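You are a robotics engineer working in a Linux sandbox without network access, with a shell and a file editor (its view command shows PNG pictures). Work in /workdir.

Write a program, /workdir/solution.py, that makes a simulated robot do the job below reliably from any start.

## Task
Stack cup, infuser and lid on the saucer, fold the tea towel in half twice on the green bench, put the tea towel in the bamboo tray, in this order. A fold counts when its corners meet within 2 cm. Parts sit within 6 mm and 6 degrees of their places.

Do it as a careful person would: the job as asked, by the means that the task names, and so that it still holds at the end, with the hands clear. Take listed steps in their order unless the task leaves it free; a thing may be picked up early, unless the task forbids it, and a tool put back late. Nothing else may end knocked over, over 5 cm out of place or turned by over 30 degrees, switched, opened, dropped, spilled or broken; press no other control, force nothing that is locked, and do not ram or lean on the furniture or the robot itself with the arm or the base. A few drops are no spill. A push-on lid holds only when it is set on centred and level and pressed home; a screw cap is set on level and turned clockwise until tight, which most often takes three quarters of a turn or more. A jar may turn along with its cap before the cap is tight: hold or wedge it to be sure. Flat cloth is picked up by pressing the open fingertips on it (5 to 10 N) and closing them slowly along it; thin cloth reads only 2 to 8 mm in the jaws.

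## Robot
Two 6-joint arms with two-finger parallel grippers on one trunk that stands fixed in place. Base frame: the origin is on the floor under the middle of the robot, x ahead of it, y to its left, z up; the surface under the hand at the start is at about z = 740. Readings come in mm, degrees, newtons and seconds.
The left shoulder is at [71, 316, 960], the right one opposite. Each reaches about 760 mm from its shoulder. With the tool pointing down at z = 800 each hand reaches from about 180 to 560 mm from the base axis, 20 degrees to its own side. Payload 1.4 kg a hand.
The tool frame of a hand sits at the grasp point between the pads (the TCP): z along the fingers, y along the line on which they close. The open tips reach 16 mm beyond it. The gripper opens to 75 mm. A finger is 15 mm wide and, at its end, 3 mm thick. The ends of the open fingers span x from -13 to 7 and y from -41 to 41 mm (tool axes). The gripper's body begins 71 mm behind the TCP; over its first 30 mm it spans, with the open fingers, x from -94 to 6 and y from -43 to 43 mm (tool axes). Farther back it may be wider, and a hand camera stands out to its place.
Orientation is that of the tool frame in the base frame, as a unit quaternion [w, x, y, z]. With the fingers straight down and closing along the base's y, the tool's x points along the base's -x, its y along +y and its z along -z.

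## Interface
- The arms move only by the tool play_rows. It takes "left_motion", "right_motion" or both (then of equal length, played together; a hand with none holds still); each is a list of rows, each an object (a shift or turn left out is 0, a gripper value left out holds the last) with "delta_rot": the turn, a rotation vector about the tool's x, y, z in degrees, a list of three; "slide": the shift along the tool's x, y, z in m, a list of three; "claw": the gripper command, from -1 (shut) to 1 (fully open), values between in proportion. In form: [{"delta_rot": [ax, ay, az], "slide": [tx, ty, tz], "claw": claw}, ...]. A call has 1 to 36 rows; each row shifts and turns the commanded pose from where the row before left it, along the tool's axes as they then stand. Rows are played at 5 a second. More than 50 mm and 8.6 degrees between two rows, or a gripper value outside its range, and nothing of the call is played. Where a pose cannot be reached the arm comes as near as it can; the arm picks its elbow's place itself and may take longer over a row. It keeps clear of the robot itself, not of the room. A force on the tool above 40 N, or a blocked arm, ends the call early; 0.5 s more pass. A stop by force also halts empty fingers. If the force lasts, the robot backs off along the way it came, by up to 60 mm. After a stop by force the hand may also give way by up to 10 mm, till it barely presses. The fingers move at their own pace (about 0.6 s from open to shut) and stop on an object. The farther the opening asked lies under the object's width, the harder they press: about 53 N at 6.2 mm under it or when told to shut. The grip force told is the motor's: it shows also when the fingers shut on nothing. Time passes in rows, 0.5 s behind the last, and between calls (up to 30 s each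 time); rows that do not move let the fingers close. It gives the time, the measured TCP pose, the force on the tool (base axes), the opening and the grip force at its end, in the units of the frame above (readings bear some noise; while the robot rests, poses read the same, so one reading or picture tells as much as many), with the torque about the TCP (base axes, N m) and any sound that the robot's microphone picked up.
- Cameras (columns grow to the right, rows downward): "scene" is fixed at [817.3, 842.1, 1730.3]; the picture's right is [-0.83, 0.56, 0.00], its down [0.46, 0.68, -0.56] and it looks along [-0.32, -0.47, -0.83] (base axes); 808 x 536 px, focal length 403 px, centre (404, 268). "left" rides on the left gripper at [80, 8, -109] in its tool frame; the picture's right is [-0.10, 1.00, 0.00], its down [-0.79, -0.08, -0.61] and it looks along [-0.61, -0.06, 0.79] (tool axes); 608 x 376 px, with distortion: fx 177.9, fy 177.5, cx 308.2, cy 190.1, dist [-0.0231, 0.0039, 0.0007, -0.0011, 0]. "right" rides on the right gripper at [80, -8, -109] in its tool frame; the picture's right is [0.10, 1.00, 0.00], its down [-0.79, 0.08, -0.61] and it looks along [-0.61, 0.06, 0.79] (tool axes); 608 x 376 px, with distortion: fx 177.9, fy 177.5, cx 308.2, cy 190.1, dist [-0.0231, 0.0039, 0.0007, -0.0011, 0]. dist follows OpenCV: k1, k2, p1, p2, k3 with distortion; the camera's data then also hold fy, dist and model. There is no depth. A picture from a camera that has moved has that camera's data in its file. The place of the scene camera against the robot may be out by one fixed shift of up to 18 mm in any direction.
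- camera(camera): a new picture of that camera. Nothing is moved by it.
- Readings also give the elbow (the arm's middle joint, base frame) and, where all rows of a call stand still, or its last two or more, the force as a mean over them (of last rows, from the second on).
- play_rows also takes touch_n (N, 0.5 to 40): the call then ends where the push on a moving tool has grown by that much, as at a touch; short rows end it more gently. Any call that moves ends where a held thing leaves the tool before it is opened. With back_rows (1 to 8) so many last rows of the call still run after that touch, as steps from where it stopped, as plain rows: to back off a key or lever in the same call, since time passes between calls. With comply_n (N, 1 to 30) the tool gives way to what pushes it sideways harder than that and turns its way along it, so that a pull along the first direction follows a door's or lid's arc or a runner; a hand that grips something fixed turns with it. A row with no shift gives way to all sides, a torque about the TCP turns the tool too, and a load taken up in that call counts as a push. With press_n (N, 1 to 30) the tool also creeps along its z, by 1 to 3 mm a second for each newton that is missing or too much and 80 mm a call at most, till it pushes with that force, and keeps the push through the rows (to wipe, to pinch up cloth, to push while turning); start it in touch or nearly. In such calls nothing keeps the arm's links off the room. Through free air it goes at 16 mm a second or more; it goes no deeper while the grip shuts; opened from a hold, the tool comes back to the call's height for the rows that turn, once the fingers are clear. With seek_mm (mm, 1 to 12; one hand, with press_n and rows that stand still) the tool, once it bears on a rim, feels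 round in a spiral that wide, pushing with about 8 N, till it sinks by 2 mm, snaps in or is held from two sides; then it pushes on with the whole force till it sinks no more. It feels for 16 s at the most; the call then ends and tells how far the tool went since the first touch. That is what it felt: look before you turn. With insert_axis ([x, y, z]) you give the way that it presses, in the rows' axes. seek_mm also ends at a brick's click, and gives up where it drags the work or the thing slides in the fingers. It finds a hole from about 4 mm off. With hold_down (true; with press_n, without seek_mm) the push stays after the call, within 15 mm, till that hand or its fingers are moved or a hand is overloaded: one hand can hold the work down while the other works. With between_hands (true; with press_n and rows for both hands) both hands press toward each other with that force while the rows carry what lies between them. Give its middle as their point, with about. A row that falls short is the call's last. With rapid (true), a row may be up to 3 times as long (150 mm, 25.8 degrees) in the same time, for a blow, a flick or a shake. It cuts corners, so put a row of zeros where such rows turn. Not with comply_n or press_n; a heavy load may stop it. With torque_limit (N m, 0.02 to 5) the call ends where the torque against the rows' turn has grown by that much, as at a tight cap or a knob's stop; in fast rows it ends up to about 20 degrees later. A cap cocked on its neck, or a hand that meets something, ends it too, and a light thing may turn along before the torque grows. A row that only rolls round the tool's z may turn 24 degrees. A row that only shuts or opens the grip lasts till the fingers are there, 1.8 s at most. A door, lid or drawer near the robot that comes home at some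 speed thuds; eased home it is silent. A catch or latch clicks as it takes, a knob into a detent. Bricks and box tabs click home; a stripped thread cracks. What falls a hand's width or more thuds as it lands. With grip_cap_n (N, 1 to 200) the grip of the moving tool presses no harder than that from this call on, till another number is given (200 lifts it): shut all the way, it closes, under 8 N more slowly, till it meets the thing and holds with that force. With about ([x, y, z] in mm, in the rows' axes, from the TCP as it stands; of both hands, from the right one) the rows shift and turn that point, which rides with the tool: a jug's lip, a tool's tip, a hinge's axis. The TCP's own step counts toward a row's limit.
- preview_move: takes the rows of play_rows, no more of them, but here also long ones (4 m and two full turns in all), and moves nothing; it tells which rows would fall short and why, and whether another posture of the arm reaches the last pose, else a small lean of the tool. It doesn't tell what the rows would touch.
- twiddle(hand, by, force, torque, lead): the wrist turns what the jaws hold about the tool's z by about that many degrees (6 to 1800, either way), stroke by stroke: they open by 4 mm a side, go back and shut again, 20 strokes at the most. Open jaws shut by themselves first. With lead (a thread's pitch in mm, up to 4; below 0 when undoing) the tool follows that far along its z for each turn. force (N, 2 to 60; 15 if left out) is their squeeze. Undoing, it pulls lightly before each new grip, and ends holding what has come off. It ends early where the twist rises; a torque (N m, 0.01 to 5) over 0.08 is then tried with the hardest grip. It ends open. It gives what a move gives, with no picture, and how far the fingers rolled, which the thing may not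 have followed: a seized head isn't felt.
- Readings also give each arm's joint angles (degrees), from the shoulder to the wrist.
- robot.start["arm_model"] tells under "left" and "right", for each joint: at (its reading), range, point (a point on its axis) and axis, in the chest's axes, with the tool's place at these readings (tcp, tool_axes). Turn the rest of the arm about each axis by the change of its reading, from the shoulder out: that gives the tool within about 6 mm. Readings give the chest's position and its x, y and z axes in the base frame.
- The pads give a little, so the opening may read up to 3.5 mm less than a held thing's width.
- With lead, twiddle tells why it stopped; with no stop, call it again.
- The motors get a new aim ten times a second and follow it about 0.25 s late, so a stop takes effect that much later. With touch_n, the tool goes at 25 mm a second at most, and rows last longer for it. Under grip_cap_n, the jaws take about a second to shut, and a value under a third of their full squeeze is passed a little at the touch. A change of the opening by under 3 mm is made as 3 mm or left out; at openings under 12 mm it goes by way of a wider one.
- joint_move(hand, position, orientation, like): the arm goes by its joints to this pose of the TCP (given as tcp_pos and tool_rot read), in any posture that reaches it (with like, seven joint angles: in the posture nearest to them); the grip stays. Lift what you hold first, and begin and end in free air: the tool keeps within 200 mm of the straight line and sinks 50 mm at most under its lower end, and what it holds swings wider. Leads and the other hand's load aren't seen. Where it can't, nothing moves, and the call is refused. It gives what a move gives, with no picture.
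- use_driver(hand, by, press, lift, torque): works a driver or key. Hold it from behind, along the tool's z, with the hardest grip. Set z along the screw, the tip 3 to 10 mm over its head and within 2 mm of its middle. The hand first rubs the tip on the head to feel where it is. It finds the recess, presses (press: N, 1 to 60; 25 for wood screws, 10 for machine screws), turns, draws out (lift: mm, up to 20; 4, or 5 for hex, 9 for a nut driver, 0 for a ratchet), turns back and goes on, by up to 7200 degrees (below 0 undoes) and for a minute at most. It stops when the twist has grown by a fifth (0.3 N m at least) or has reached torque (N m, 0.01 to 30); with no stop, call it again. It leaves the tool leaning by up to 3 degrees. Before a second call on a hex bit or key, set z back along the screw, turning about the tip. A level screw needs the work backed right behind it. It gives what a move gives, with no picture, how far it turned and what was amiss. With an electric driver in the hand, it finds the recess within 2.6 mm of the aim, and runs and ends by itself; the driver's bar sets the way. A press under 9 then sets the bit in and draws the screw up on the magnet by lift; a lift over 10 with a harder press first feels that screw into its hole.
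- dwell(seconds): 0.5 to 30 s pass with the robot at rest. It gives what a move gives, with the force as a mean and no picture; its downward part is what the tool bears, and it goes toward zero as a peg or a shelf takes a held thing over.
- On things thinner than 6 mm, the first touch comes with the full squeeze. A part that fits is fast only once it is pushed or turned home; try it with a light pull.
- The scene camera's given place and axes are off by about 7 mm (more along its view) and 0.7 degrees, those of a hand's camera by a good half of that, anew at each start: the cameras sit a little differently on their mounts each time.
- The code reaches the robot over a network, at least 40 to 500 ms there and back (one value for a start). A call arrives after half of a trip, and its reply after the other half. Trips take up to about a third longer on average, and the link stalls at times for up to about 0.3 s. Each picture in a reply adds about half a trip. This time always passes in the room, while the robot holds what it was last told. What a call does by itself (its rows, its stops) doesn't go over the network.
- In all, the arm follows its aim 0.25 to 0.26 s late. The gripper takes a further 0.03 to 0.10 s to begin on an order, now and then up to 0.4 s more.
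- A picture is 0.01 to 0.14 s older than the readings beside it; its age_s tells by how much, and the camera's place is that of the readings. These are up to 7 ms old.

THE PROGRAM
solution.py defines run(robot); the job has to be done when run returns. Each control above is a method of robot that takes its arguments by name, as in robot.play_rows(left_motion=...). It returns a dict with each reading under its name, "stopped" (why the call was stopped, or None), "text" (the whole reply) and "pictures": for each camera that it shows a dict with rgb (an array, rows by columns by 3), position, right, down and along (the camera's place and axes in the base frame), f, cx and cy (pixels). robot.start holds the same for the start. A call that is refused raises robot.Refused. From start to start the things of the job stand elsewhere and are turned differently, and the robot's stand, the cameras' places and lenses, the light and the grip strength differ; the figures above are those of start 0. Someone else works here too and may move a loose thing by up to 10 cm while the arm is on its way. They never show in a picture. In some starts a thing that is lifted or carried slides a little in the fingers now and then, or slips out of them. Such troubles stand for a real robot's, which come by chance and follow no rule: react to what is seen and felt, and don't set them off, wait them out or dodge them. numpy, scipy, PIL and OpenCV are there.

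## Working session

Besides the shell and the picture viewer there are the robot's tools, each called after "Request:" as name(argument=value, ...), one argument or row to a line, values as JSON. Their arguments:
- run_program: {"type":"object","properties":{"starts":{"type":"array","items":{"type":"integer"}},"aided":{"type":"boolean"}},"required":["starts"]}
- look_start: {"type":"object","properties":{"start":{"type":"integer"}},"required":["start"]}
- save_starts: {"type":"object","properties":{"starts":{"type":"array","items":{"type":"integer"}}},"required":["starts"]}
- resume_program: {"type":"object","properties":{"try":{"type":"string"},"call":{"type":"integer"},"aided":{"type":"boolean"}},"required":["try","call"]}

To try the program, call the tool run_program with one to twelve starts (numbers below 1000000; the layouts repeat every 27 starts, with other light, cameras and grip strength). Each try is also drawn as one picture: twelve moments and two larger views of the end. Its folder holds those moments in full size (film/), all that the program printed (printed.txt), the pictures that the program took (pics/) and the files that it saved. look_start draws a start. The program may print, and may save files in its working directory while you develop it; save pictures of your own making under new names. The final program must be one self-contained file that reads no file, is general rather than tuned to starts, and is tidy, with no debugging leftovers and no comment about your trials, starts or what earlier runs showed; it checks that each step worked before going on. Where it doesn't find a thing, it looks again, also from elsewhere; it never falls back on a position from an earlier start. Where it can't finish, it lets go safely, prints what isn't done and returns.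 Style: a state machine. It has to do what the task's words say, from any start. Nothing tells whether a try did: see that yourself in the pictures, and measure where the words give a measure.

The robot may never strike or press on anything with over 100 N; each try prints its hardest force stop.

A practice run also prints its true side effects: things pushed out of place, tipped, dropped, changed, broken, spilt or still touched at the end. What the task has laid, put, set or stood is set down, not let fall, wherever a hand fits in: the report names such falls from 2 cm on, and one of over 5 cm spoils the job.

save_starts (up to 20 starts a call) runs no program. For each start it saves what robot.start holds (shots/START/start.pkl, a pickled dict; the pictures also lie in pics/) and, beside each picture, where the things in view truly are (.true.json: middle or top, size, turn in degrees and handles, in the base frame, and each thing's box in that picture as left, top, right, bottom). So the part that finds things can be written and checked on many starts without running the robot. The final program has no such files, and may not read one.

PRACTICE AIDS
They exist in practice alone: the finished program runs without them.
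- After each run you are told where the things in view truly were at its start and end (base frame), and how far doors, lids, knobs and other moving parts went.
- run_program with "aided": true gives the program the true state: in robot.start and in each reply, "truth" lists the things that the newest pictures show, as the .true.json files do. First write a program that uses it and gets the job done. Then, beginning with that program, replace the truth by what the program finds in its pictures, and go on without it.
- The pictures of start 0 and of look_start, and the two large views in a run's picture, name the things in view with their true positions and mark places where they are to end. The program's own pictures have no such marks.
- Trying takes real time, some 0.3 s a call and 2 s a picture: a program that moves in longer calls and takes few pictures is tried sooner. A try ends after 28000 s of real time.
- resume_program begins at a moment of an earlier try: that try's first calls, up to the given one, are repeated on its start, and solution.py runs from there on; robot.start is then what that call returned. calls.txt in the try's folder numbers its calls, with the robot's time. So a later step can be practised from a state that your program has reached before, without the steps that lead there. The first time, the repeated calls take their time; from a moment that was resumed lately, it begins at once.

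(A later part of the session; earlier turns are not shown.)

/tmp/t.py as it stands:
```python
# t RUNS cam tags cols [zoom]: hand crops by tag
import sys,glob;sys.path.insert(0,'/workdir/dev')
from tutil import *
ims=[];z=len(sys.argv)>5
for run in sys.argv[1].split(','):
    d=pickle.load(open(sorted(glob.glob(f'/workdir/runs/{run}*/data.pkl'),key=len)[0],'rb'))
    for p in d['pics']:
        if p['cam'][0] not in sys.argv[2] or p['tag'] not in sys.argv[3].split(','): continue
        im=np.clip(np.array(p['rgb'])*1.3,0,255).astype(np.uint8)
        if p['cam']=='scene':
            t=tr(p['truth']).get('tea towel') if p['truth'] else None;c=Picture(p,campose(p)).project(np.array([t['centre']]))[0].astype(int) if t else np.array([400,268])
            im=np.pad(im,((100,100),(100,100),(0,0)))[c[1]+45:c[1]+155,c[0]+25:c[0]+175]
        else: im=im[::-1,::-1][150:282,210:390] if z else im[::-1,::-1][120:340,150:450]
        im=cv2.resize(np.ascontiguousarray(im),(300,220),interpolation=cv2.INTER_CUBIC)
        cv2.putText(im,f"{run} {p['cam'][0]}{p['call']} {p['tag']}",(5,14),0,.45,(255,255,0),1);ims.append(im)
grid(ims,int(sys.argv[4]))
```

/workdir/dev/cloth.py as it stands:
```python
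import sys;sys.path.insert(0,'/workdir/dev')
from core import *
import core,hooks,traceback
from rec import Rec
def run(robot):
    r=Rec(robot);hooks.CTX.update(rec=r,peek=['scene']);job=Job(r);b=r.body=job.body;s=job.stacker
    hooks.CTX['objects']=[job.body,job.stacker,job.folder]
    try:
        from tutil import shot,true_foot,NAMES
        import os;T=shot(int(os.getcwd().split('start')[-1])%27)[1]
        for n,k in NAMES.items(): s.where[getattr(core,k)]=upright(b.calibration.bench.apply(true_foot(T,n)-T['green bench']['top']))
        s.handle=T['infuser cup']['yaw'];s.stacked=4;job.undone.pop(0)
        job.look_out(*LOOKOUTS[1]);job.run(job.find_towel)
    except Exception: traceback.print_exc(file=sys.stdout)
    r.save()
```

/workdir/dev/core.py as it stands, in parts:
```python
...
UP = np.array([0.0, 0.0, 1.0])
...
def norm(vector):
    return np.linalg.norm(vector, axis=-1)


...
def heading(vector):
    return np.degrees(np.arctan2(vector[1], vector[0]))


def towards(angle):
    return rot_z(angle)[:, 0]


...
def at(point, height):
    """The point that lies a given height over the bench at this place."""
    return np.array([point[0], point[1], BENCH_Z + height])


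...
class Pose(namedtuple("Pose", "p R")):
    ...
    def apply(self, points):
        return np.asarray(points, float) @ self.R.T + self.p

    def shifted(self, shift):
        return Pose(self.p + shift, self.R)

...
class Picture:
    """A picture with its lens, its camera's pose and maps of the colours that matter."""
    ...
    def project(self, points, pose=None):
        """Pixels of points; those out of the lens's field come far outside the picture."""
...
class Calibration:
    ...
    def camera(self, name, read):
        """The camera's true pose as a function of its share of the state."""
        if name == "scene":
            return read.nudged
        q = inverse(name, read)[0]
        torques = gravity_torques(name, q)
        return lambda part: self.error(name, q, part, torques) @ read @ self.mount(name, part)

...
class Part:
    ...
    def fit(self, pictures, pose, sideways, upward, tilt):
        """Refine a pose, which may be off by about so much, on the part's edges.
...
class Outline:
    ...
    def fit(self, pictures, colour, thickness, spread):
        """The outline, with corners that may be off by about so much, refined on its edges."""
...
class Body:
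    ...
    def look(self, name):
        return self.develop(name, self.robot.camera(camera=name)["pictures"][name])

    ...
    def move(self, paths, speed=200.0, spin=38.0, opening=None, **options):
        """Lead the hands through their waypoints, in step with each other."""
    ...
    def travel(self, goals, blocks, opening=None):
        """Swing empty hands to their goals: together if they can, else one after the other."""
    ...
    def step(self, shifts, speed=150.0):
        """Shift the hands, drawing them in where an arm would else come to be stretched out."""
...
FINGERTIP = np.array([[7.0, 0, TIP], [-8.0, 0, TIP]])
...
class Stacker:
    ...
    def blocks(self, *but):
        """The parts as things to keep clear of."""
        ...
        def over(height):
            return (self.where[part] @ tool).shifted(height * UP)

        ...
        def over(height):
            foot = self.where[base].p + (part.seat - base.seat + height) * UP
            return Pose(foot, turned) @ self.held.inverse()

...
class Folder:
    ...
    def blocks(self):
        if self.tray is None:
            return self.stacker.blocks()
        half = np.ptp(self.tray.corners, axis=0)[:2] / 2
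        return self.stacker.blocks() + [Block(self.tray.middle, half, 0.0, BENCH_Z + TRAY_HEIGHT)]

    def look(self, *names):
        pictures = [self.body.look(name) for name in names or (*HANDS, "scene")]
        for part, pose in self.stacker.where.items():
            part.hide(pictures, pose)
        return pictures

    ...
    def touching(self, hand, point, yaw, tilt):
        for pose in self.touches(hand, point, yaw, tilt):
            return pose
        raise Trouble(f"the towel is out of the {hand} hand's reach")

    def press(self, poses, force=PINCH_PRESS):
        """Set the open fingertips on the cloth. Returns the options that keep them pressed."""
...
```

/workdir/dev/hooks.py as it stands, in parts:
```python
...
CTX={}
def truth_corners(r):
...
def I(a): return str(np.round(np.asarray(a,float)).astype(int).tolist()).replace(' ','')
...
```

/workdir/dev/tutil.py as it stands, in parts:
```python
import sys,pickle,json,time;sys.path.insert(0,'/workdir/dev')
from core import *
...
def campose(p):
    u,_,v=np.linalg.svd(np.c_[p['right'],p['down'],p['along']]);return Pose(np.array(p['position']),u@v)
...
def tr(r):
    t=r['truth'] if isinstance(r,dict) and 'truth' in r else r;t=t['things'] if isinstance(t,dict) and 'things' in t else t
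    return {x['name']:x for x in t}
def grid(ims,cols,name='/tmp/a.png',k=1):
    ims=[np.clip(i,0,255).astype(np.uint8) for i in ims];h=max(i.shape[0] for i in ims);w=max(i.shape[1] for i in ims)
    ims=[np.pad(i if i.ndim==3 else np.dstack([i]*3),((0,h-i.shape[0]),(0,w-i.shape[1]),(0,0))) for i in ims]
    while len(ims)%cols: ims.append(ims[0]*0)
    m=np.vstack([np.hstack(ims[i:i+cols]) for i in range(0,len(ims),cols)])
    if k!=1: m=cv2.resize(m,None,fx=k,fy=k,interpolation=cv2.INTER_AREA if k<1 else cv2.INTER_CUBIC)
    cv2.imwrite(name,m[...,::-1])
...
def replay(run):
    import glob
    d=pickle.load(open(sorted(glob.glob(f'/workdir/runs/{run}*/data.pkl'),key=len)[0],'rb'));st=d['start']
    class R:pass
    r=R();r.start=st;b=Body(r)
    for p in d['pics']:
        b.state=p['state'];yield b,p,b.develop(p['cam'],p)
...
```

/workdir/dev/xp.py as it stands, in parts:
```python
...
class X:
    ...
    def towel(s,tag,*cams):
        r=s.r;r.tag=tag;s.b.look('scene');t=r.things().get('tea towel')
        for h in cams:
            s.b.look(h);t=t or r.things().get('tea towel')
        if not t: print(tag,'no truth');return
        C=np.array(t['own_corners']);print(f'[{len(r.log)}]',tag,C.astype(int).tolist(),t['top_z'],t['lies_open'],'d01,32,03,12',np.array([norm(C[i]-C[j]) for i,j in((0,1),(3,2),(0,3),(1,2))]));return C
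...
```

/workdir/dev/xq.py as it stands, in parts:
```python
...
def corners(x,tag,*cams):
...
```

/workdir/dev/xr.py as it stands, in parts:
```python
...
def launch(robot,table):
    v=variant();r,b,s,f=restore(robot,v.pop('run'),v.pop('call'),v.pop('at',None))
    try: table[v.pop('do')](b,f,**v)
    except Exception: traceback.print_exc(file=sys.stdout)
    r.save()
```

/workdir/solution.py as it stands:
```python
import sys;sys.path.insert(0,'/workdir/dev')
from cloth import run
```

Request:
run_program(
  starts=[31,34,45,17],
  aided=true,
)

```text
start 31: the program ran to its end; ended at 167 s after 170 calls; force stops 0; side effects: none; picture: runs/131_start31/film.png
truly, at the start (base frame, mm): saucer middle [438.0, 134.0, 748.0], turned 90.0 degrees; infuser cup middle [281.0, 247.0, 776.0], turned 86.0 degrees; steel infuser middle [660.0, 63.0, 769.0], turned 37.0 degrees; cup lid middle [560.0, 215.0, 755.0], turned -119.0 degrees; tea towel middle [385.0, -203.0, 741.0], its own corners [[236.0, -434.0, 741.0], [547.0, -428.0, 741.0], [536.0, 30.0, 741.0], [222.0, 21.0, 743.0]], 98% lying open; green bench top [545.0, -200.0, 740.0], turned -90.0 degrees; linen tray top [395.0, -570.0, 745.0], turned -90.0 degrees
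truly, at the end (base frame, mm): saucer middle [438.0, 134.0, 748.0], turned 90.0 degrees; infuser cup middle [281.0, 247.0, 776.0], turned 86.0 degrees; steel infuser middle [660.0, 63.0, 769.0], turned 37.0 degrees; cup lid middle [560.0, 215.0, 755.0], turned -119.0 degrees; tea towel middle [397.0, -561.0, 754.0], its own corners [[309.0, -620.0, 746.0], [297.0, -638.0, 761.0], [286.0, -632.0, 757.0], [297.0, -620.0, 749.0]], 25% lying open; linen tray top [395.0, -570.0, 745.0], turned -90.0 degrees; bamboo tray middle [395.0, -570.0, 755.0], turned -90.0 degrees
[9 5] !FOUND 0 [385,-201] yaw 1.5 d[311,311] w[461,461] || [[235,-433,741],[546,-427,741],[534,31,741],[220,21,743]] top 752.0
[28 22] !FOUND 0 [464,-185] yaw 2.9 d[320,315] w[455,454] || [[318,-420,741],[633,-406,741],[608,52,741],[296,34,743]] top 745.0
[44 41] PINCHED [2.3,2.3] [6.6,-4.0]
[107 82] !FOUND 1 [407,-146] yaw -30.4 d[321,316] w[226,240] || HALF [-1,10,2] [0,8,2] yaw -31.8 at [[212,-163,741],[481,-328,741]] top 756.0
[131 113] PINCHED [3.6,4.7] [-2.9,6.1]
[144 131] !FOUND 2 [411,-142] yaw 0.5 d[157,169] w[243,236] || GAP 22.0 [[-12,7,-1],[3,2,2],[4,-7,1],[4,-1,-1]] at [486,-251,742] top 764.0
[155 145] !BITTEN 3.90 || GAP 45.0 [[-12,0,-15],[15,-1,21],[-1,0,-1],[-1,1,-5]] at [455,-221,757] top 778.0
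[164 164] !END || GAP 28.2 [[12,8,-7],[0,-11,8],[-11,-5,4],[0,7,-4]] at [298,-626,753] top 784.0

start 34: the program ran to its end; ended at 188 s after 162 calls; force stops 0; side effects: none; picture: runs/131_start34/film.png
truly, at the start (base frame, mm): saucer middle [441.0, 368.0, 748.0], turned -89.0 degrees; infuser cup middle [276.0, 360.0, 776.0], turned -112.0 degrees; steel infuser middle [682.0, 299.0, 769.0], turned -16.0 degrees; cup lid middle [537.0, 513.0, 755.0], turned 176.0 degrees; tea towel middle [452.0, 55.0, 741.0], its own corners [[325.0, -188.0, 741.0], [633.0, -154.0, 741.0], [582.0, 300.0, 741.0], [270.0, 263.0, 743.0]], 99% lying open; green bench top [545.0, 50.0, 740.0], turned -90.0 degrees; linen tray top [395.0, -320.0, 745.0], turned -90.0 degrees; bamboo tray middle [395.0, -320.0, 755.0], turned -90.0 degrees
truly, at the end (base frame, mm): saucer middle [441.0, 368.0, 748.0], turned -89.0 degrees; infuser cup middle [276.0, 360.0, 776.0], turned -112.0 degrees; steel infuser middle [682.0, 299.0, 769.0], turned -16.0 degrees; cup lid middle [537.0, 513.0, 755.0], turned 176.0 degrees; tea towel middle [394.0, -311.0, 754.0], its own corners [[298.0, -371.0, 756.0], [299.0, -391.0, 758.0], [290.0, -390.0, 748.0], [297.0, -373.0, 746.0]], 24% lying open; green bench top [545.0, 50.0, 740.0], turned -90.0 degrees; linen tray top [395.0, -320.0, 745.0], turned -90.0 degrees; bamboo tray middle [395.0, -320.0, 755.0], turned -90.0 degrees
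[9 6] !FOUND 0 [436,56] yaw 6.0 d[305,313] w[459,459] || [[308,-187,741],[616,-155,741],[568,300,741],[256,265,743]] top 752.0
[26 23] !FOUND 0 [460,52] yaw 5.5 d[315,319] w[454,457] || [[326,-187,741],[639,-159,741],[595,297,741],[279,264,743]] top 743.0
[42 44] PINCHED [2.2,2.2] [3.1,-7.2]
[89 87] !FOUND 1 [424,-23] yaw -15.2 d[321,323] w[228,226] || HALF [4,5,2] [3,10,1] yaw -14.8 at [[240,-90,741],[546,-174,741]] top 753.0
[121 126] PINCHED [5.0,3.4] [-6.4,6.9]
[134 146] !FOUND 2 [418,-18] yaw 3.9 d[160,159] w[221,239] || GAP 15.4 [[-10,0,-2],[3,5,2],[5,-2,1],[1,-2,-1]] at [496,-123,743] top 757.0
[147 164] !BITTEN 3.60 || GAP 36.0 [[-9,-4,-5],[11,-2,20],[2,3,-2],[-5,3,-12]] at [464,-93,755] top 775.0
[156 183] !END || GAP 22.1 [[2,10,4],[3,-10,6],[-6,-9,-4],[1,8,-6]] at [278,-380,752] top 784.0

start 45: the program ran to its end; ended at 145 s after 141 calls; force stops 0; side effects: none; picture: runs/131_start45/film.png
truly, at the start (base frame, mm): saucer middle [483.0, 215.0, 748.0], turned 9.0 degrees; infuser cup middle [241.0, 248.0, 776.0], turned -17.0 degrees; steel infuser middle [700.0, 361.0, 769.0], turned -157.0 degrees; cup lid middle [716.0, 233.0, 755.0], turned 120.0 degrees; tea towel middle [397.0, -108.0, 741.0], its own corners [[253.0, -341.0, 741.0], [563.0, -330.0, 741.0], [544.0, 127.0, 741.0], [230.0, 113.0, 743.0]], 99% lying open; green bench top [545.0, -100.0, 740.0], turned -90.0 degrees; linen tray top [395.0, -470.0, 745.0], turned -90.0 degrees; bamboo tray middle [395.0, -470.0, 755.0], turned -90.0 degrees
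truly, at the end (base frame, mm): saucer middle [483.0, 215.0, 748.0], turned 9.0 degrees; infuser cup middle [241.0, 248.0, 776.0], turned -17.0 degrees; steel infuser middle [700.0, 361.0, 769.0], turned -157.0 degrees; cup lid middle [716.0, 233.0, 755.0], turned 120.0 degrees; tea towel middle [390.0, -458.0, 754.0], its own corners [[296.0, -516.0, 746.0], [291.0, -534.0, 751.0], [287.0, -534.0, 746.0], [295.0, -524.0, 746.0]], 24% lying open; green bench top [545.0, -100.0, 740.0], turned -90.0 degrees; linen tray top [395.0, -470.0, 745.0], turned -90.0 degrees; bamboo tray middle [395.0, -470.0, 755.0], turned -90.0 degrees
[9 5] !FOUND 0 [393,-106] yaw 2.7 d[310,309] w[458,456] || [[249,-339,741],[559,-327,741],[538,130,741],[224,115,743]] top 752.0
[26 20] !FOUND 0 [458,-96] yaw 2.6 d[318,315] w[454,456] || [[311,-329,741],[627,-316,741],[604,142,741],[291,124,743]] top 744.0
[41 43] PINCHED [1.9,2.4] [5.3,0.3]
[83 75] !FOUND 1 [426,-70] yaw -13.5 d[318,319] w[228,238] || HALF [0,6,2] [-2,7,2] yaw -14.2 at [[245,-145,741],[552,-223,741]] top 752.0
[100 90] PINCHED [2.9,3.4] [2.0,1.0]
[113 109] !FOUND 2 [416,-71] yaw -0.4 d[159,156] w[225,231] || GAP 15.7 [[-10,3,-1],[1,1,3],[5,-3,0],[4,0,-1]] at [485,-187,742] top 756.0
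[126 124] !BITTEN 4.10 || GAP 17.0 [[-7,-5,-2],[5,1,7],[4,3,2],[-3,2,-8]] at [456,-152,752] top 773.0
[135 141] !END || GAP 20.1 [[4,11,-1],[-1,-7,4],[-5,-7,-1],[3,3,-1]] at [289,-527,747] top 777.0

start 17: the program ran to its end; ended at 166 s after 145 calls; force stops 0; side effects: none; picture: runs/131_start17/film.png
truly, at the start (base frame, mm): saucer middle [460.0, 343.0, 748.0], turned -80.0 degrees; infuser cup middle [242.0, 377.0, 776.0], turned 62.0 degrees; steel infuser middle [599.0, 383.0, 769.0], turned 141.0 degrees; cup lid middle [731.0, 358.0, 755.0], turned 56.0 degrees; tea towel middle [378.0, -3.0, 741.0], its own corners [[230.0, -234.0, 741.0], [540.0, -228.0, 741.0], [529.0, 230.0, 741.0], [215.0, 221.0, 743.0]], 99% lying open; green bench top [545.0, 0.0, 740.0], turned -90.0 degrees; linen tray top [395.0, -370.0, 745.0], turned -90.0 degrees; bamboo tray middle [395.0, -370.0, 755.0], turned -90.0 degrees
truly, at the end (base frame, mm): saucer middle [460.0, 343.0, 748.0], turned -80.0 degrees; infuser cup middle [242.0, 377.0, 776.0], turned 62.0 degrees; steel infuser middle [599.0, 383.0, 769.0], turned 141.0 degrees; cup lid middle [731.0, 358.0, 755.0], turned 56.0 degrees; tea towel middle [394.0, -371.0, 750.0], its own corners [[294.0, -432.0, 746.0], [288.0, -441.0, 760.0], [278.0, -439.0, 761.0], [290.0, -434.0, 756.0]], 26% lying open; green bench top [545.0, 0.0, 740.0], turned -90.0 degrees; linen tray top [395.0, -370.0, 745.0], turned -90.0 degrees; bamboo tray middle [395.0, -370.0, 755.0], turned -90.0 degrees
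[9 6] !FOUND 0 [380,-3] yaw 1.4 d[310,309] w[460,459] || [[232,-233,741],[542,-227,741],[530,231,741],[216,222,743]] top 752.0
[27 23] !FOUND 0 [456,-3] yaw 1.6 d[317,317] w[455,455] || [[305,-232,741],[621,-226,741],[606,232,741],[292,220,743]] top 743.0
[43 44] PINCHED [2.4,1.8] [3.5,-3.7]
[89 84] !FOUND 1 [425,-56] yaw -13.1 d[320,321] w[226,227] || HALF [-2,7,1] [-4,6,2] yaw -13.2 at [[247,-130,741],[555,-202,741]] top 752.0
[105 107] PINCHED [3.9,3.6] [-1.3,1.0]
[118 127] !FOUND 2 [411,-56] yaw 0.5 d[159,161] w[219,219] || GAP 19.0 [[-7,8,-2],[2,2,2],[3,-8,0],[2,-1,-1]] at [488,-156,743] top 768.0
[130 144] !BITTEN 3.60 || GAP 37.6 [[-6,3,-12],[11,-3,20],[-1,1,-2],[-5,-1,-6]] at [456,-126,760] top 780.0
[139 162] !END || GAP 23.0 [[6,5,-10],[1,-4,4],[-9,-3,5],[2,3,0]] at [291,-437,756] top 772.0
```

```bash
cd /workdir; for s in 31 34 45 17; do echo == $s; grep -E "corner|side|PINCHED|hang|bite|BITTEN|open|END|FOUND [12]" runs/131_start$s/notes.txt | tail -n +3 | cut -c1-200; done; python3 /tmp/t.py 131_start31,131_start34,131_start45,131_start17 r FOUND,side,PINCHED,state,towel,hang,corner,easing 5 >/dev/null; python3 - <<'EOF'
import pickle
d=pickle.load(open('/workdir/runs/131_start17/data.pkl','rb'))
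print([(p['call'],p['cam'][0],p['tag']) for p in d['pics']][-45:])
EOF
```

```text
== 31
[107 82] !FOUND 1 [407,-146] yaw -30.4 d[321,316] w[226,240] || HALF [-1,10,2] [0,8,2] yaw -31.8 at [[212,-163,741],[481,-328,741]] top 756.0
[113 86] side left -5.52 [462.3,-54.0,740.0]
[113 86] side right -3.81 [346.1,-244.7,740.0]
[120 94] corner 1.72 [343.7,-248.0,739.2]
[127 100] corner 0.29 [345.7,-247.5,739.6]
[131 113] PINCHED [3.6,4.7] [-2.9,6.1] 29.11 [409,-148] yaw -30.6 d[301,290] w[225,223] || HALF [-1,10,1] [4,11,1] yaw -30.8 at [[230,-172,741],[474,-319,741]] top 767.0
[133 117] hang [1.8,4.4]
[144 131] !FOUND 2 [411,-142] yaw 0.5 d[157,169] w[243,236] || GAP 22.0 [[-12,7,-1],[3,2,2],[4,-7,1],[4,-1,-1]] at [486,-251,742] top 764.0
[150 134] bite at [490.0,-258.4,740.0] [491.7,-258.9,740.0]
[155 145] !BITTEN 3.90 || GAP 45.0 [[-12,0,-15],[15,-1,21],[-1,0,-1],[-1,1,-5]] at [455,-221,757] top 778.0
[157 149] hang 3.90
[162 161] !open || GAP 35.2 [[2,3,-17],[5,-9,16],[-3,3,5],[-3,4,-5]] at [308,-621,763] top 784.0
[164 164] !END || GAP 28.2 [[12,8,-7],[0,-11,8],[-11,-5,4],[0,7,-4]] at [298,-626,753] top 784.0
== 34
[89 87] !FOUND 1 [424,-23] yaw -15.2 d[321,323] w[228,226] || HALF [4,5,2] [3,10,1] yaw -14.8 at [[240,-90,741],[546,-174,741]] top 753.0
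[95 93] side left -4.66 [449.9,86.8,740.0]
[95 93] side right -3.90 [395.3,-131.2,740.0]
[102 101] corner 1.11 [395.1,-134.2,739.4]
[107 107] corner -1.88 [397.9,-131.9,740.2]
[112 112] corner -1.35 [399.2,-133.3,740.1]
[117 118] corner 0.90 [399.9,-134.5,739.4]
[121 126] PINCHED [5.0,3.4] [-6.4,6.9] 31.72 [427,-22] yaw -13.1 d[293,293] w[226,222] || HALF [0,6,2] [6,11,1] yaw -13.0 at [[266,-101,741],[537,-166,741]] top 767.0
[123 131] hang [4.2,3.1]
[134 146] !FOUND 2 [418,-18] yaw 3.9 d[160,159] w[221,239] || GAP 15.4 [[-10,0,-2],[3,5,2],[5,-2,1],[1,-2,-1]] at [496,-123,743] top 757.0
[140 150] bite at [506.4,-132.2,740.0] [505.8,-130.9,740.0]
[147 164] !BITTEN 3.60 || GAP 36.0 [[-9,-4,-5],[11,-2,20],[2,3,-2],[-5,3,-12]] at [464,-93,755] top 775.0
[149 168] hang 3.60
[154 180] !open || GAP 31.0 [[-7,9,-7],[9,-6,15],[3,-11,3],[-4,8,-10]] at [291,-378,766] top 785.0
[156 183] !END || GAP 22.1 [[2,10,4],[3,-10,6],[-6,-9,-4],[1,8,-6]] at [278,-380,752] top 784.0
== 45
[83 75] !FOUND 1 [426,-70] yaw -13.5 d[318,319] w[228,238] || HALF [0,6,2] [-2,7,2] yaw -14.2 at [[245,-145,741],[552,-223,741]] top 752.0
[89 80] side left -3.68 [450.6,34.8,740.0]
[89 80] side right -4.26 [397.7,-181.6,740.0]
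[96 87] corner -0.28 [400.0,-184.3,740.1]
[100 90] PINCHED [2.9,3.4] [2.0,1.0] 28.88 [427,-70] yaw -13.6 d[297,290] w[224,221] || HALF [-1,8,1] [1,8,2] yaw -13.9 at [[263,-148,741],[541,-217,741]] top 768.0
[102 94] hang [2.9,3.1]
[113 109] !FOUND 2 [416,-71] yaw -0.4 d[159,156] w[225,231] || GAP 15.7 [[-10,3,-1],[1,1,3],[5,-3,0],[4,0,-1]] at [485,-187,742] top 756.0
[119 112] bite at [491.1,-190.6,740.0] [492.8,-190.7,740.0]
[126 124] !BITTEN 4.10 || GAP 17.0 [[-7,-5,-2],[5,1,7],[4,3,2],[-3,2,-8]] at [456,-152,752] top 773.0
[128 128] hang 3.80
[133 139] !open || GAP 20.7 [[-4,7,-4],[4,-6,10],[3,-5,2],[-2,3,-6]] at [301,-521,762] top 783.0
[135 141] !END || GAP 20.1 [[4,11,-1],[-1,-7,4],[-5,-7,-1],[3,3,-1]] at [289,-527,747] top 777.0
== 17
[89 84] !FOUND 1 [425,-56] yaw -13.1 d[320,321] w[226,227] || HALF [-2,7,1] [-4,6,2] yaw -13.2 at [[247,-130,741],[555,-202,741]] top 752.0
[95 90] side left -4.84 [448.1,52.5,740.0]
[95 90] side right -3.95 [398.9,-162.8,740.0]
[101 97] corner 0.46 [399.7,-165.6,740.2]
[105 107] PINCHED [3.9,3.6] [-1.3,1.0] 31.25 [429,-53] yaw -12.4 d[296,289] w[222,219] || HALF [-2,7,1] [3,9,1] yaw -12.3 at [[267,-133,741],[543,-195,741]] top 767.0
[107 111] hang [2.4,3.3]
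[118 127] !FOUND 2 [411,-56] yaw 0.5 d[159,161] w[219,219] || GAP 19.0 [[-7,8,-2],[2,2,2],[3,-8,0],[2,-1,-1]] at [488,-156,743] top 768.0
[124 131] bite at [491.0,-161.7,740.0] [493.9,-162.1,740.0]
[130 144] !BITTEN 3.60 || GAP 37.6 [[-6,3,-12],[11,-3,20],[-1,1,-2],[-5,-1,-6]] at [456,-126,760] top 780.0
[132 148] hang 3.60
[137 159] !open || GAP 31.6 [[-3,-1,-14],[7,-1,16],[-2,-2,0],[-3,3,-3]] at [309,-424,776] top 792.0
[139 162] !END || GAP 23.0 [[6,5,-10],[1,-4,4],[-9,-3,5],[2,3,0]] at [291,-437,756] top 772.0
[(43, 's', 'pressed'), (54, 'l', 'station'), (55, 'r', 'station'), (56, 's', 'ledge'), (59, 'l', 'ledge'), (60, 'r', 'ledge'), (61, 's', 'ledge'), (63, 'l', 'ledge'), (64, 'r', 'ledge'), (65, 's', 'ledge'), (68, 'l', 'ledge'), (69, 'r', 'ledge'), (70, 's', 'ledge'), (73, 'l', 'ledge'), (74, 'r', 'ledge'), (75, 's', 'ledge'), (78, 'l', 'ledge'), (79, 'r', 'ledge'), (80, 's', 'ledge'), (87, 'l', 'state'), (88, 'r', 'state'), (89, 's', 'state'), (90, 's', 'FOUND'), (93, 'l', 'state'), (94, 'r', 'state'), (95, 's', 'state'), (101, 'r', 'pressed'), (103, 'l', 'corner'), (104, 'r', 'corner'), (105, 's', 'corner'), (116, 'l', 'state'), (117, 'r', 'state'), (118, 's', 'state'), (119, 's', 'FOUND'), (122, 'l', 'state'), (123, 'r', 'state'), (124, 's', 'state'), (131, 's', 'BITTEN'), (134, 'l', 'hang'), (135, 's', 'hang'), (138, 's', 'open'), (140, 's', 'END'), (143, 'l', 'state'), (144, 'r', 'state'), (145, 's', 'state')]
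```

```bash
cd /workdir; cat > /tmp/k.py <<'EOF'
# k RUNS : half, pinched, folded views
import sys,glob;sys.path.insert(0,'/workdir/dev')
from tutil import *
ims=[]
for run in sys.argv[1].split(','):
    d=pickle.load(open(sorted(glob.glob(f'/workdir/runs/{run}*/data.pkl'),key=len)[0],'rb'));P=d['pics']
    i=max(k for k,p in enumerate(P) if p['tag']=='corner' and p['cam']=='left')
    j=min(k for k,p in enumerate(P) if p['tag']=='BITTEN')
    for p,box in ((P[i],(130,330,190,430)),(P[i+1],(130,330,190,430)),(P[j-2],(90,330,150,450)),(P[-2],None)):
        im=np.clip(np.array(p['rgb'])*1.25,0,255).astype(np.uint8)
        if box: im=im[::-1,::-1][box[0]:box[1],box[2]:box[3]]
        else:
            t=tr(p['truth']).get('tea towel');c=Picture(p,campose(p)).project(np.array([t['centre']]))[0].astype(int)
            im=np.pad(im,((100,100),(100,100),(0,0)))[c[1]+25:c[1]+175,c[0]+10:c[0]+190][::-1,::-1]
        im=cv2.resize(np.ascontiguousarray(im),(360,300),interpolation=cv2.INTER_CUBIC)
        cv2.putText(im,f"{run} {p['cam'][0]}{p['call']}",(5,14),0,.45,(255,255,0),1);ims.append(im)
grid(ims,4)
EOF
python3 /tmp/k.py 131_start31,131_start34,131_start45,131_start17
```

```text
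(no output)
```

View /tmp/a.png

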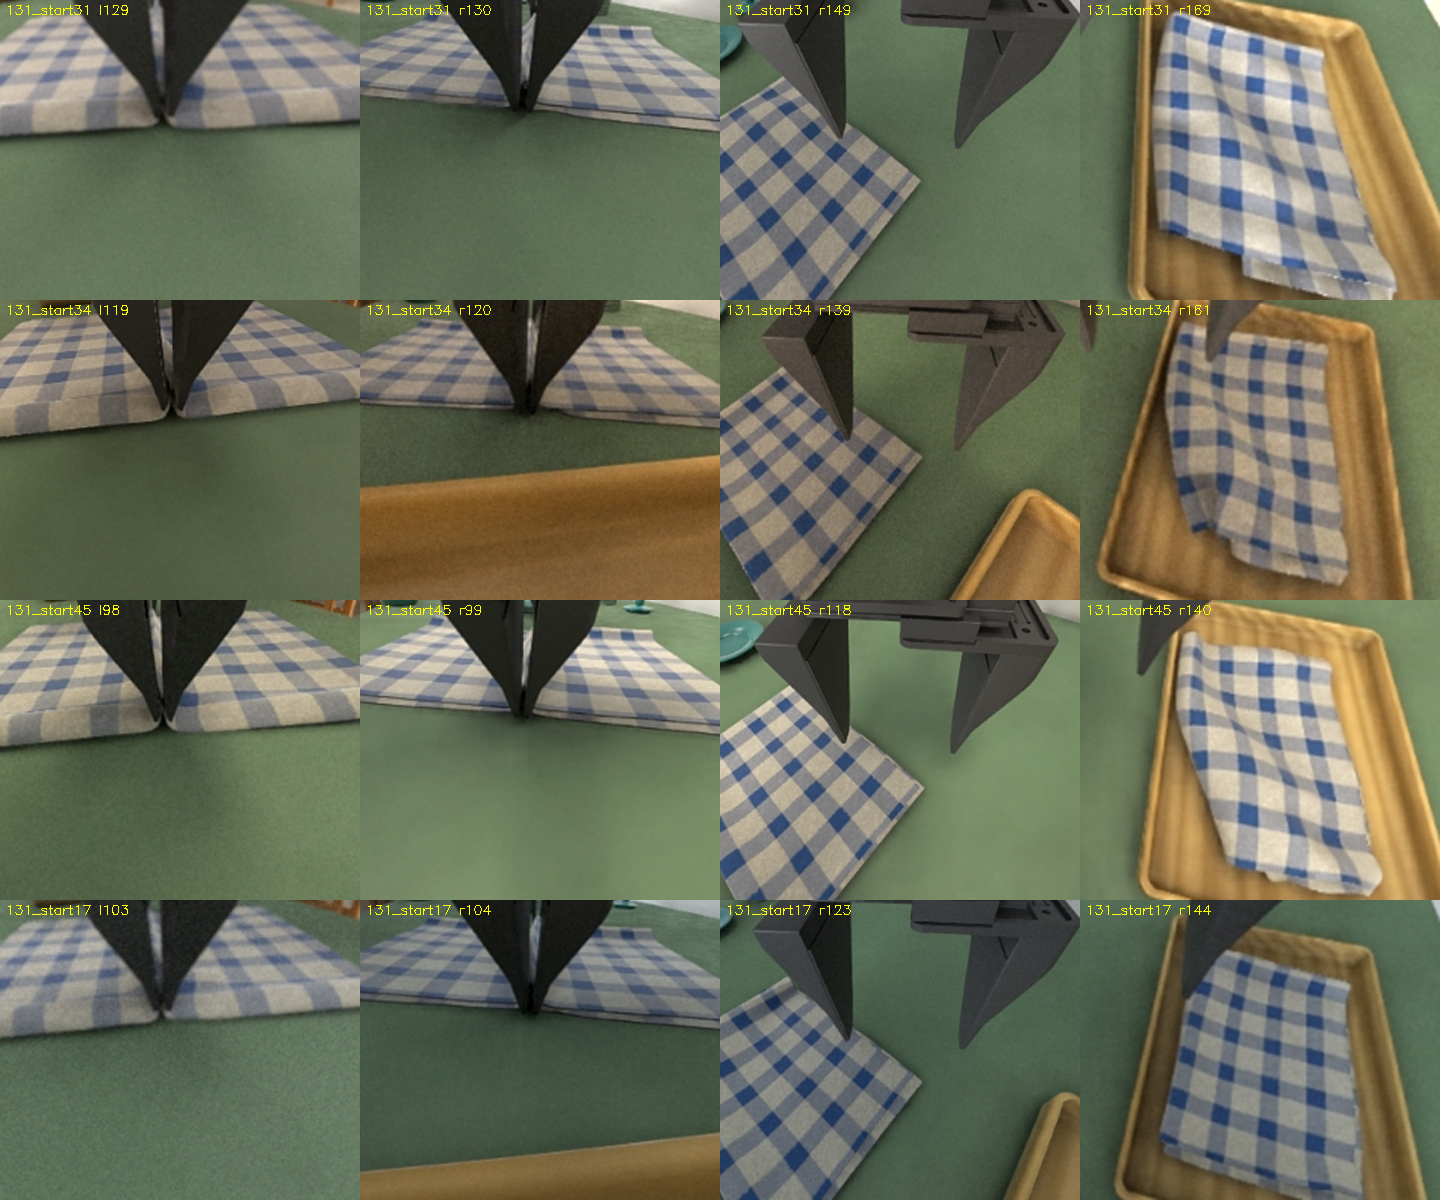

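```bash
cd /workdir; cat dev/xr.py; sed -n '118,150p' runs/131_start17/calls.txt | cut -c1-120; sed -n '143,147p' runs/131_start31/calls.txt | cut -c1-120
```

```text
"""Resume experiments: queue.txt lines = dict(run=..., call=..., do='function', ...)"""
import sys,pickle,glob;sys.path.insert(0,'/workdir/dev')
from core import *
import core,hooks,traceback
from rec import Rec
from hooks import I
def variant():
    import fcntl
    with open('/workdir/dev/queue.txt','r+') as f:
        fcntl.flock(f,fcntl.LOCK_EX);L=f.read().split('\n');f.seek(0);f.truncate();f.write('\n'.join(L[1:]))
    print('VARIANT',L[0]);return eval(L[0])
def restore(robot,run,call,at_=None):
    S=pickle.load(open(f'/workdir/runs/{run}/states.pkl','rb'));x,P,chroma,objs=S[max(k for k in S if k<=(at_ or call))]
    r=Rec(robot);b=r.body=Body.__new__(Body);b.robot=r;b.state=robot.start;b.chroma=chroma;r.log=[None]*call
    b.calibration=Calibration([0,0]);b.calibration.x=x;b.calibration.P=P
    s=Stacker(b);f=Folder(b,s);parts={('part',p.name):p for p in STACK}
    for o,a in zip((s,f),objs): vars(o).update({k:({parts.get(i,i):j for i,j in v.items()} if isinstance(v,dict) else v) for k,v in a.items()})
    hooks.CTX.update(rec=r,peek=['scene'],objects=[b,s,f]);return r,b,s,f
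def peek(tag,*cams):
    r=hooks.CTX['rec'];r.tag=tag
    for c in cams+('scene',): r.camera(camera=c)
    C,t=hooks.truth_corners(r);peek.t=t;return C
def launch(robot,table):
    v=variant();r,b,s,f=restore(robot,v.pop('run'),v.pop('call'),v.pop('at',None))
    try: table[v.pop('do')](b,f,**v)
    except Exception: traceback.print_exc(file=sys.stdout)
    r.save()
118 128.1 s camera
119 128.5 s camera
120 128.9 s preview_move
121 131.2 s play_rows
122 131.5 s camera
123 131.8 s camera
124 132.3 s camera
125 133.7 s play_rows
126 134.6 s play_rows
127 135.6 s play_rows
128 136.8 s play_rows
129 138.8 s play_rows
130 143.9 s play_rows
131 144.1 s camera
132 147.8 s play_rows
133 151.3 s play_rows
134 151.6 s camera
135 151.9 s camera
136 156.9 s play_rows
137 159.0 s play_rows
138 159.2 s camera
139 161.7 s play_rows
140 161.9 s camera
141 162.3 s preview_move
142 164.9 s play_rows
143 165.1 s camera
144 165.5 s camera
145 165.9 s camera
143 131.3 s camera
144 131.6 s camera
145 131.9 s camera
146 132.1 s preview_move
147 134.2 s play_rows
```

```bash
cd /workdir; cat > dev/x10.py <<'EOF'
from xr import *
note=hooks.note
def square(b,f,corner,out,floor=0.0,w=16,depth=15,tilt=15,flip=False,force=3.0,steps=1,th=5.0):
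    hand='right';k=int(flip)
    R=f.touching(hand,corner,heading(out)+180*k,tilt).R
    pose=lambda c:Pose(at(c+4*out,floor)-R@FINGERTIP[k],R)
    b.travel({hand:pose(corner).shifted(60*UP)},f.blocks(),w)
    pic=f.look(hand);r=hooks.CTX['rec'];r.camera(camera='scene')
    o=f.towel.fit(pic,'cloth',th,4.0);j=np.argmin(norm(o.corners-at(corner,0)));c=o.corners[j]
    C,_=hooks.truth_corners(r);note('corner seen',c,corner,I((C-c)@out))
    pr=f.press({hand:pose(c)},force)
    for n in range(steps):
        b.move({hand:[b.pose(hand).shifted(-((4+w/2)*(n==0)+depth/steps)*out)]},speed=25,**pr)
        note('!pushed',(c-b.pose(hand).apply(FINGERTIP[k]))@out-w/2);r.camera(camera='right')
    b.step({hand:8*out+3*UP},40);b.step({hand:60*UP});note('!SQUARED');r.camera(camera='right')
def go(b,f,st,sq={},tq={},**over):
    for k,v in over.items(): assert hasattr(core,k),k;setattr(core,k,v)
    for s in st.split():
        if s=='sq': square(b,f,f.towel.corners[1],towards(f.towel.yaw-45),**sq)
        elif s=='tq': square(b,f,f.towel.corners[0],towards(f.towel.yaw-135),**{'floor':5,'th':10,**tq})
        else: getattr(f,s)()
        if s=='survey': hooks.note('!FOUND',f.folds,f.towel)
def run(robot): launch(robot,globals())
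EOF
printf "import sys;sys.path.insert(0,'/workdir/dev')\nfrom x10 import run\n" > solution.py
cat > dev/queue.txt <<'EOF'
dict(run='131_start17',call=118,do='go',st='sq survey bite put_in_tray survey tq',sq=dict(steps=2,depth=16),tq=dict(steps=2,depth=16))
EOF
```

```text
(no output)
```

Request:
resume_program(
  try="131_start17",
  call=118,
  aided=true,
)

```text
start 17: the program ran to its end; ended at 210 s after 70 calls; force stops 0; side effects: none; picture: runs/132_start17/film.png
truly, at the start (base frame, mm): saucer middle [460.0, 343.0, 748.0], turned -80.0 degrees; infuser cup middle [242.0, 377.0, 776.0], turned 62.0 degrees; steel infuser middle [599.0, 383.0, 769.0], turned 141.0 degrees; cup lid middle [731.0, 358.0, 755.0], turned 56.0 degrees; tea towel middle [378.0, -3.0, 741.0], its own corners [[230.0, -234.0, 741.0], [540.0, -228.0, 741.0], [529.0, 230.0, 741.0], [215.0, 221.0, 743.0]], 99% lying open; green bench top [545.0, 0.0, 740.0], turned -90.0 degrees; linen tray top [395.0, -370.0, 745.0], turned -90.0 degrees; bamboo tray middle [395.0, -370.0, 755.0], turned -90.0 degrees
truly, at the end (base frame, mm): saucer middle [460.0, 343.0, 748.0], turned -80.0 degrees; infuser cup middle [242.0, 377.0, 776.0], turned 62.0 degrees; steel infuser middle [599.0, 383.0, 769.0], turned 141.0 degrees; cup lid middle [731.0, 358.0, 755.0], turned 56.0 degrees; tea towel middle [409.0, -351.0, 758.0], its own corners [[445.0, -256.0, 741.0], [289.0, -423.0, 766.0], [294.0, -422.0, 746.0], [306.0, -425.0, 746.0]], 31% lying open; green bench top [545.0, 0.0, 740.0], turned -90.0 degrees; bamboo tray middle [396.0, -369.0, 755.0], turned -90.0 degrees
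VARIANT dict(run='131_start17',call=118,do='go',st='sq survey bite put_in_tray survey tq',sq=dict(steps=2,depth=16),tq=dict(steps=2,depth=16))
[136 145] !SQUARED || GAP 15.3 [[-5,7,-2],[3,1,4],[1,-7,0],[2,-1,-2]] at [486,-154,742] top 768.0
[143 149] !FOUND 2 [411,-57] yaw 0.1 d[159,161] w[216,223] || GAP 15.3 [[-5,7,-2],[3,1,4],[1,-7,0],[2,-1,-2]] at [486,-154,742] top 768.0
[154 164] !BITTEN 4.20 || GAP 42.7 [[-7,0,-11],[10,-7,28],[-3,2,-7],[-1,4,-9]] at [455,-122,752] top 780.0
[163 186] !END || [[448,-257,741],[291,-424,765],[296,-423,747],[308,-426,746]] top 792.0
[169 190] !FOUND 2 [422,-332] yaw -13.7 d[217,213] w[281,275] || [[448,-257,741],[291,-424,765],[296,-423,747],[308,-426,746]] top 792.0
[186 209] !SQUARED || [[448,-256,741],[293,-424,766],[298,-422,746],[310,-425,746]] top 792.0
```

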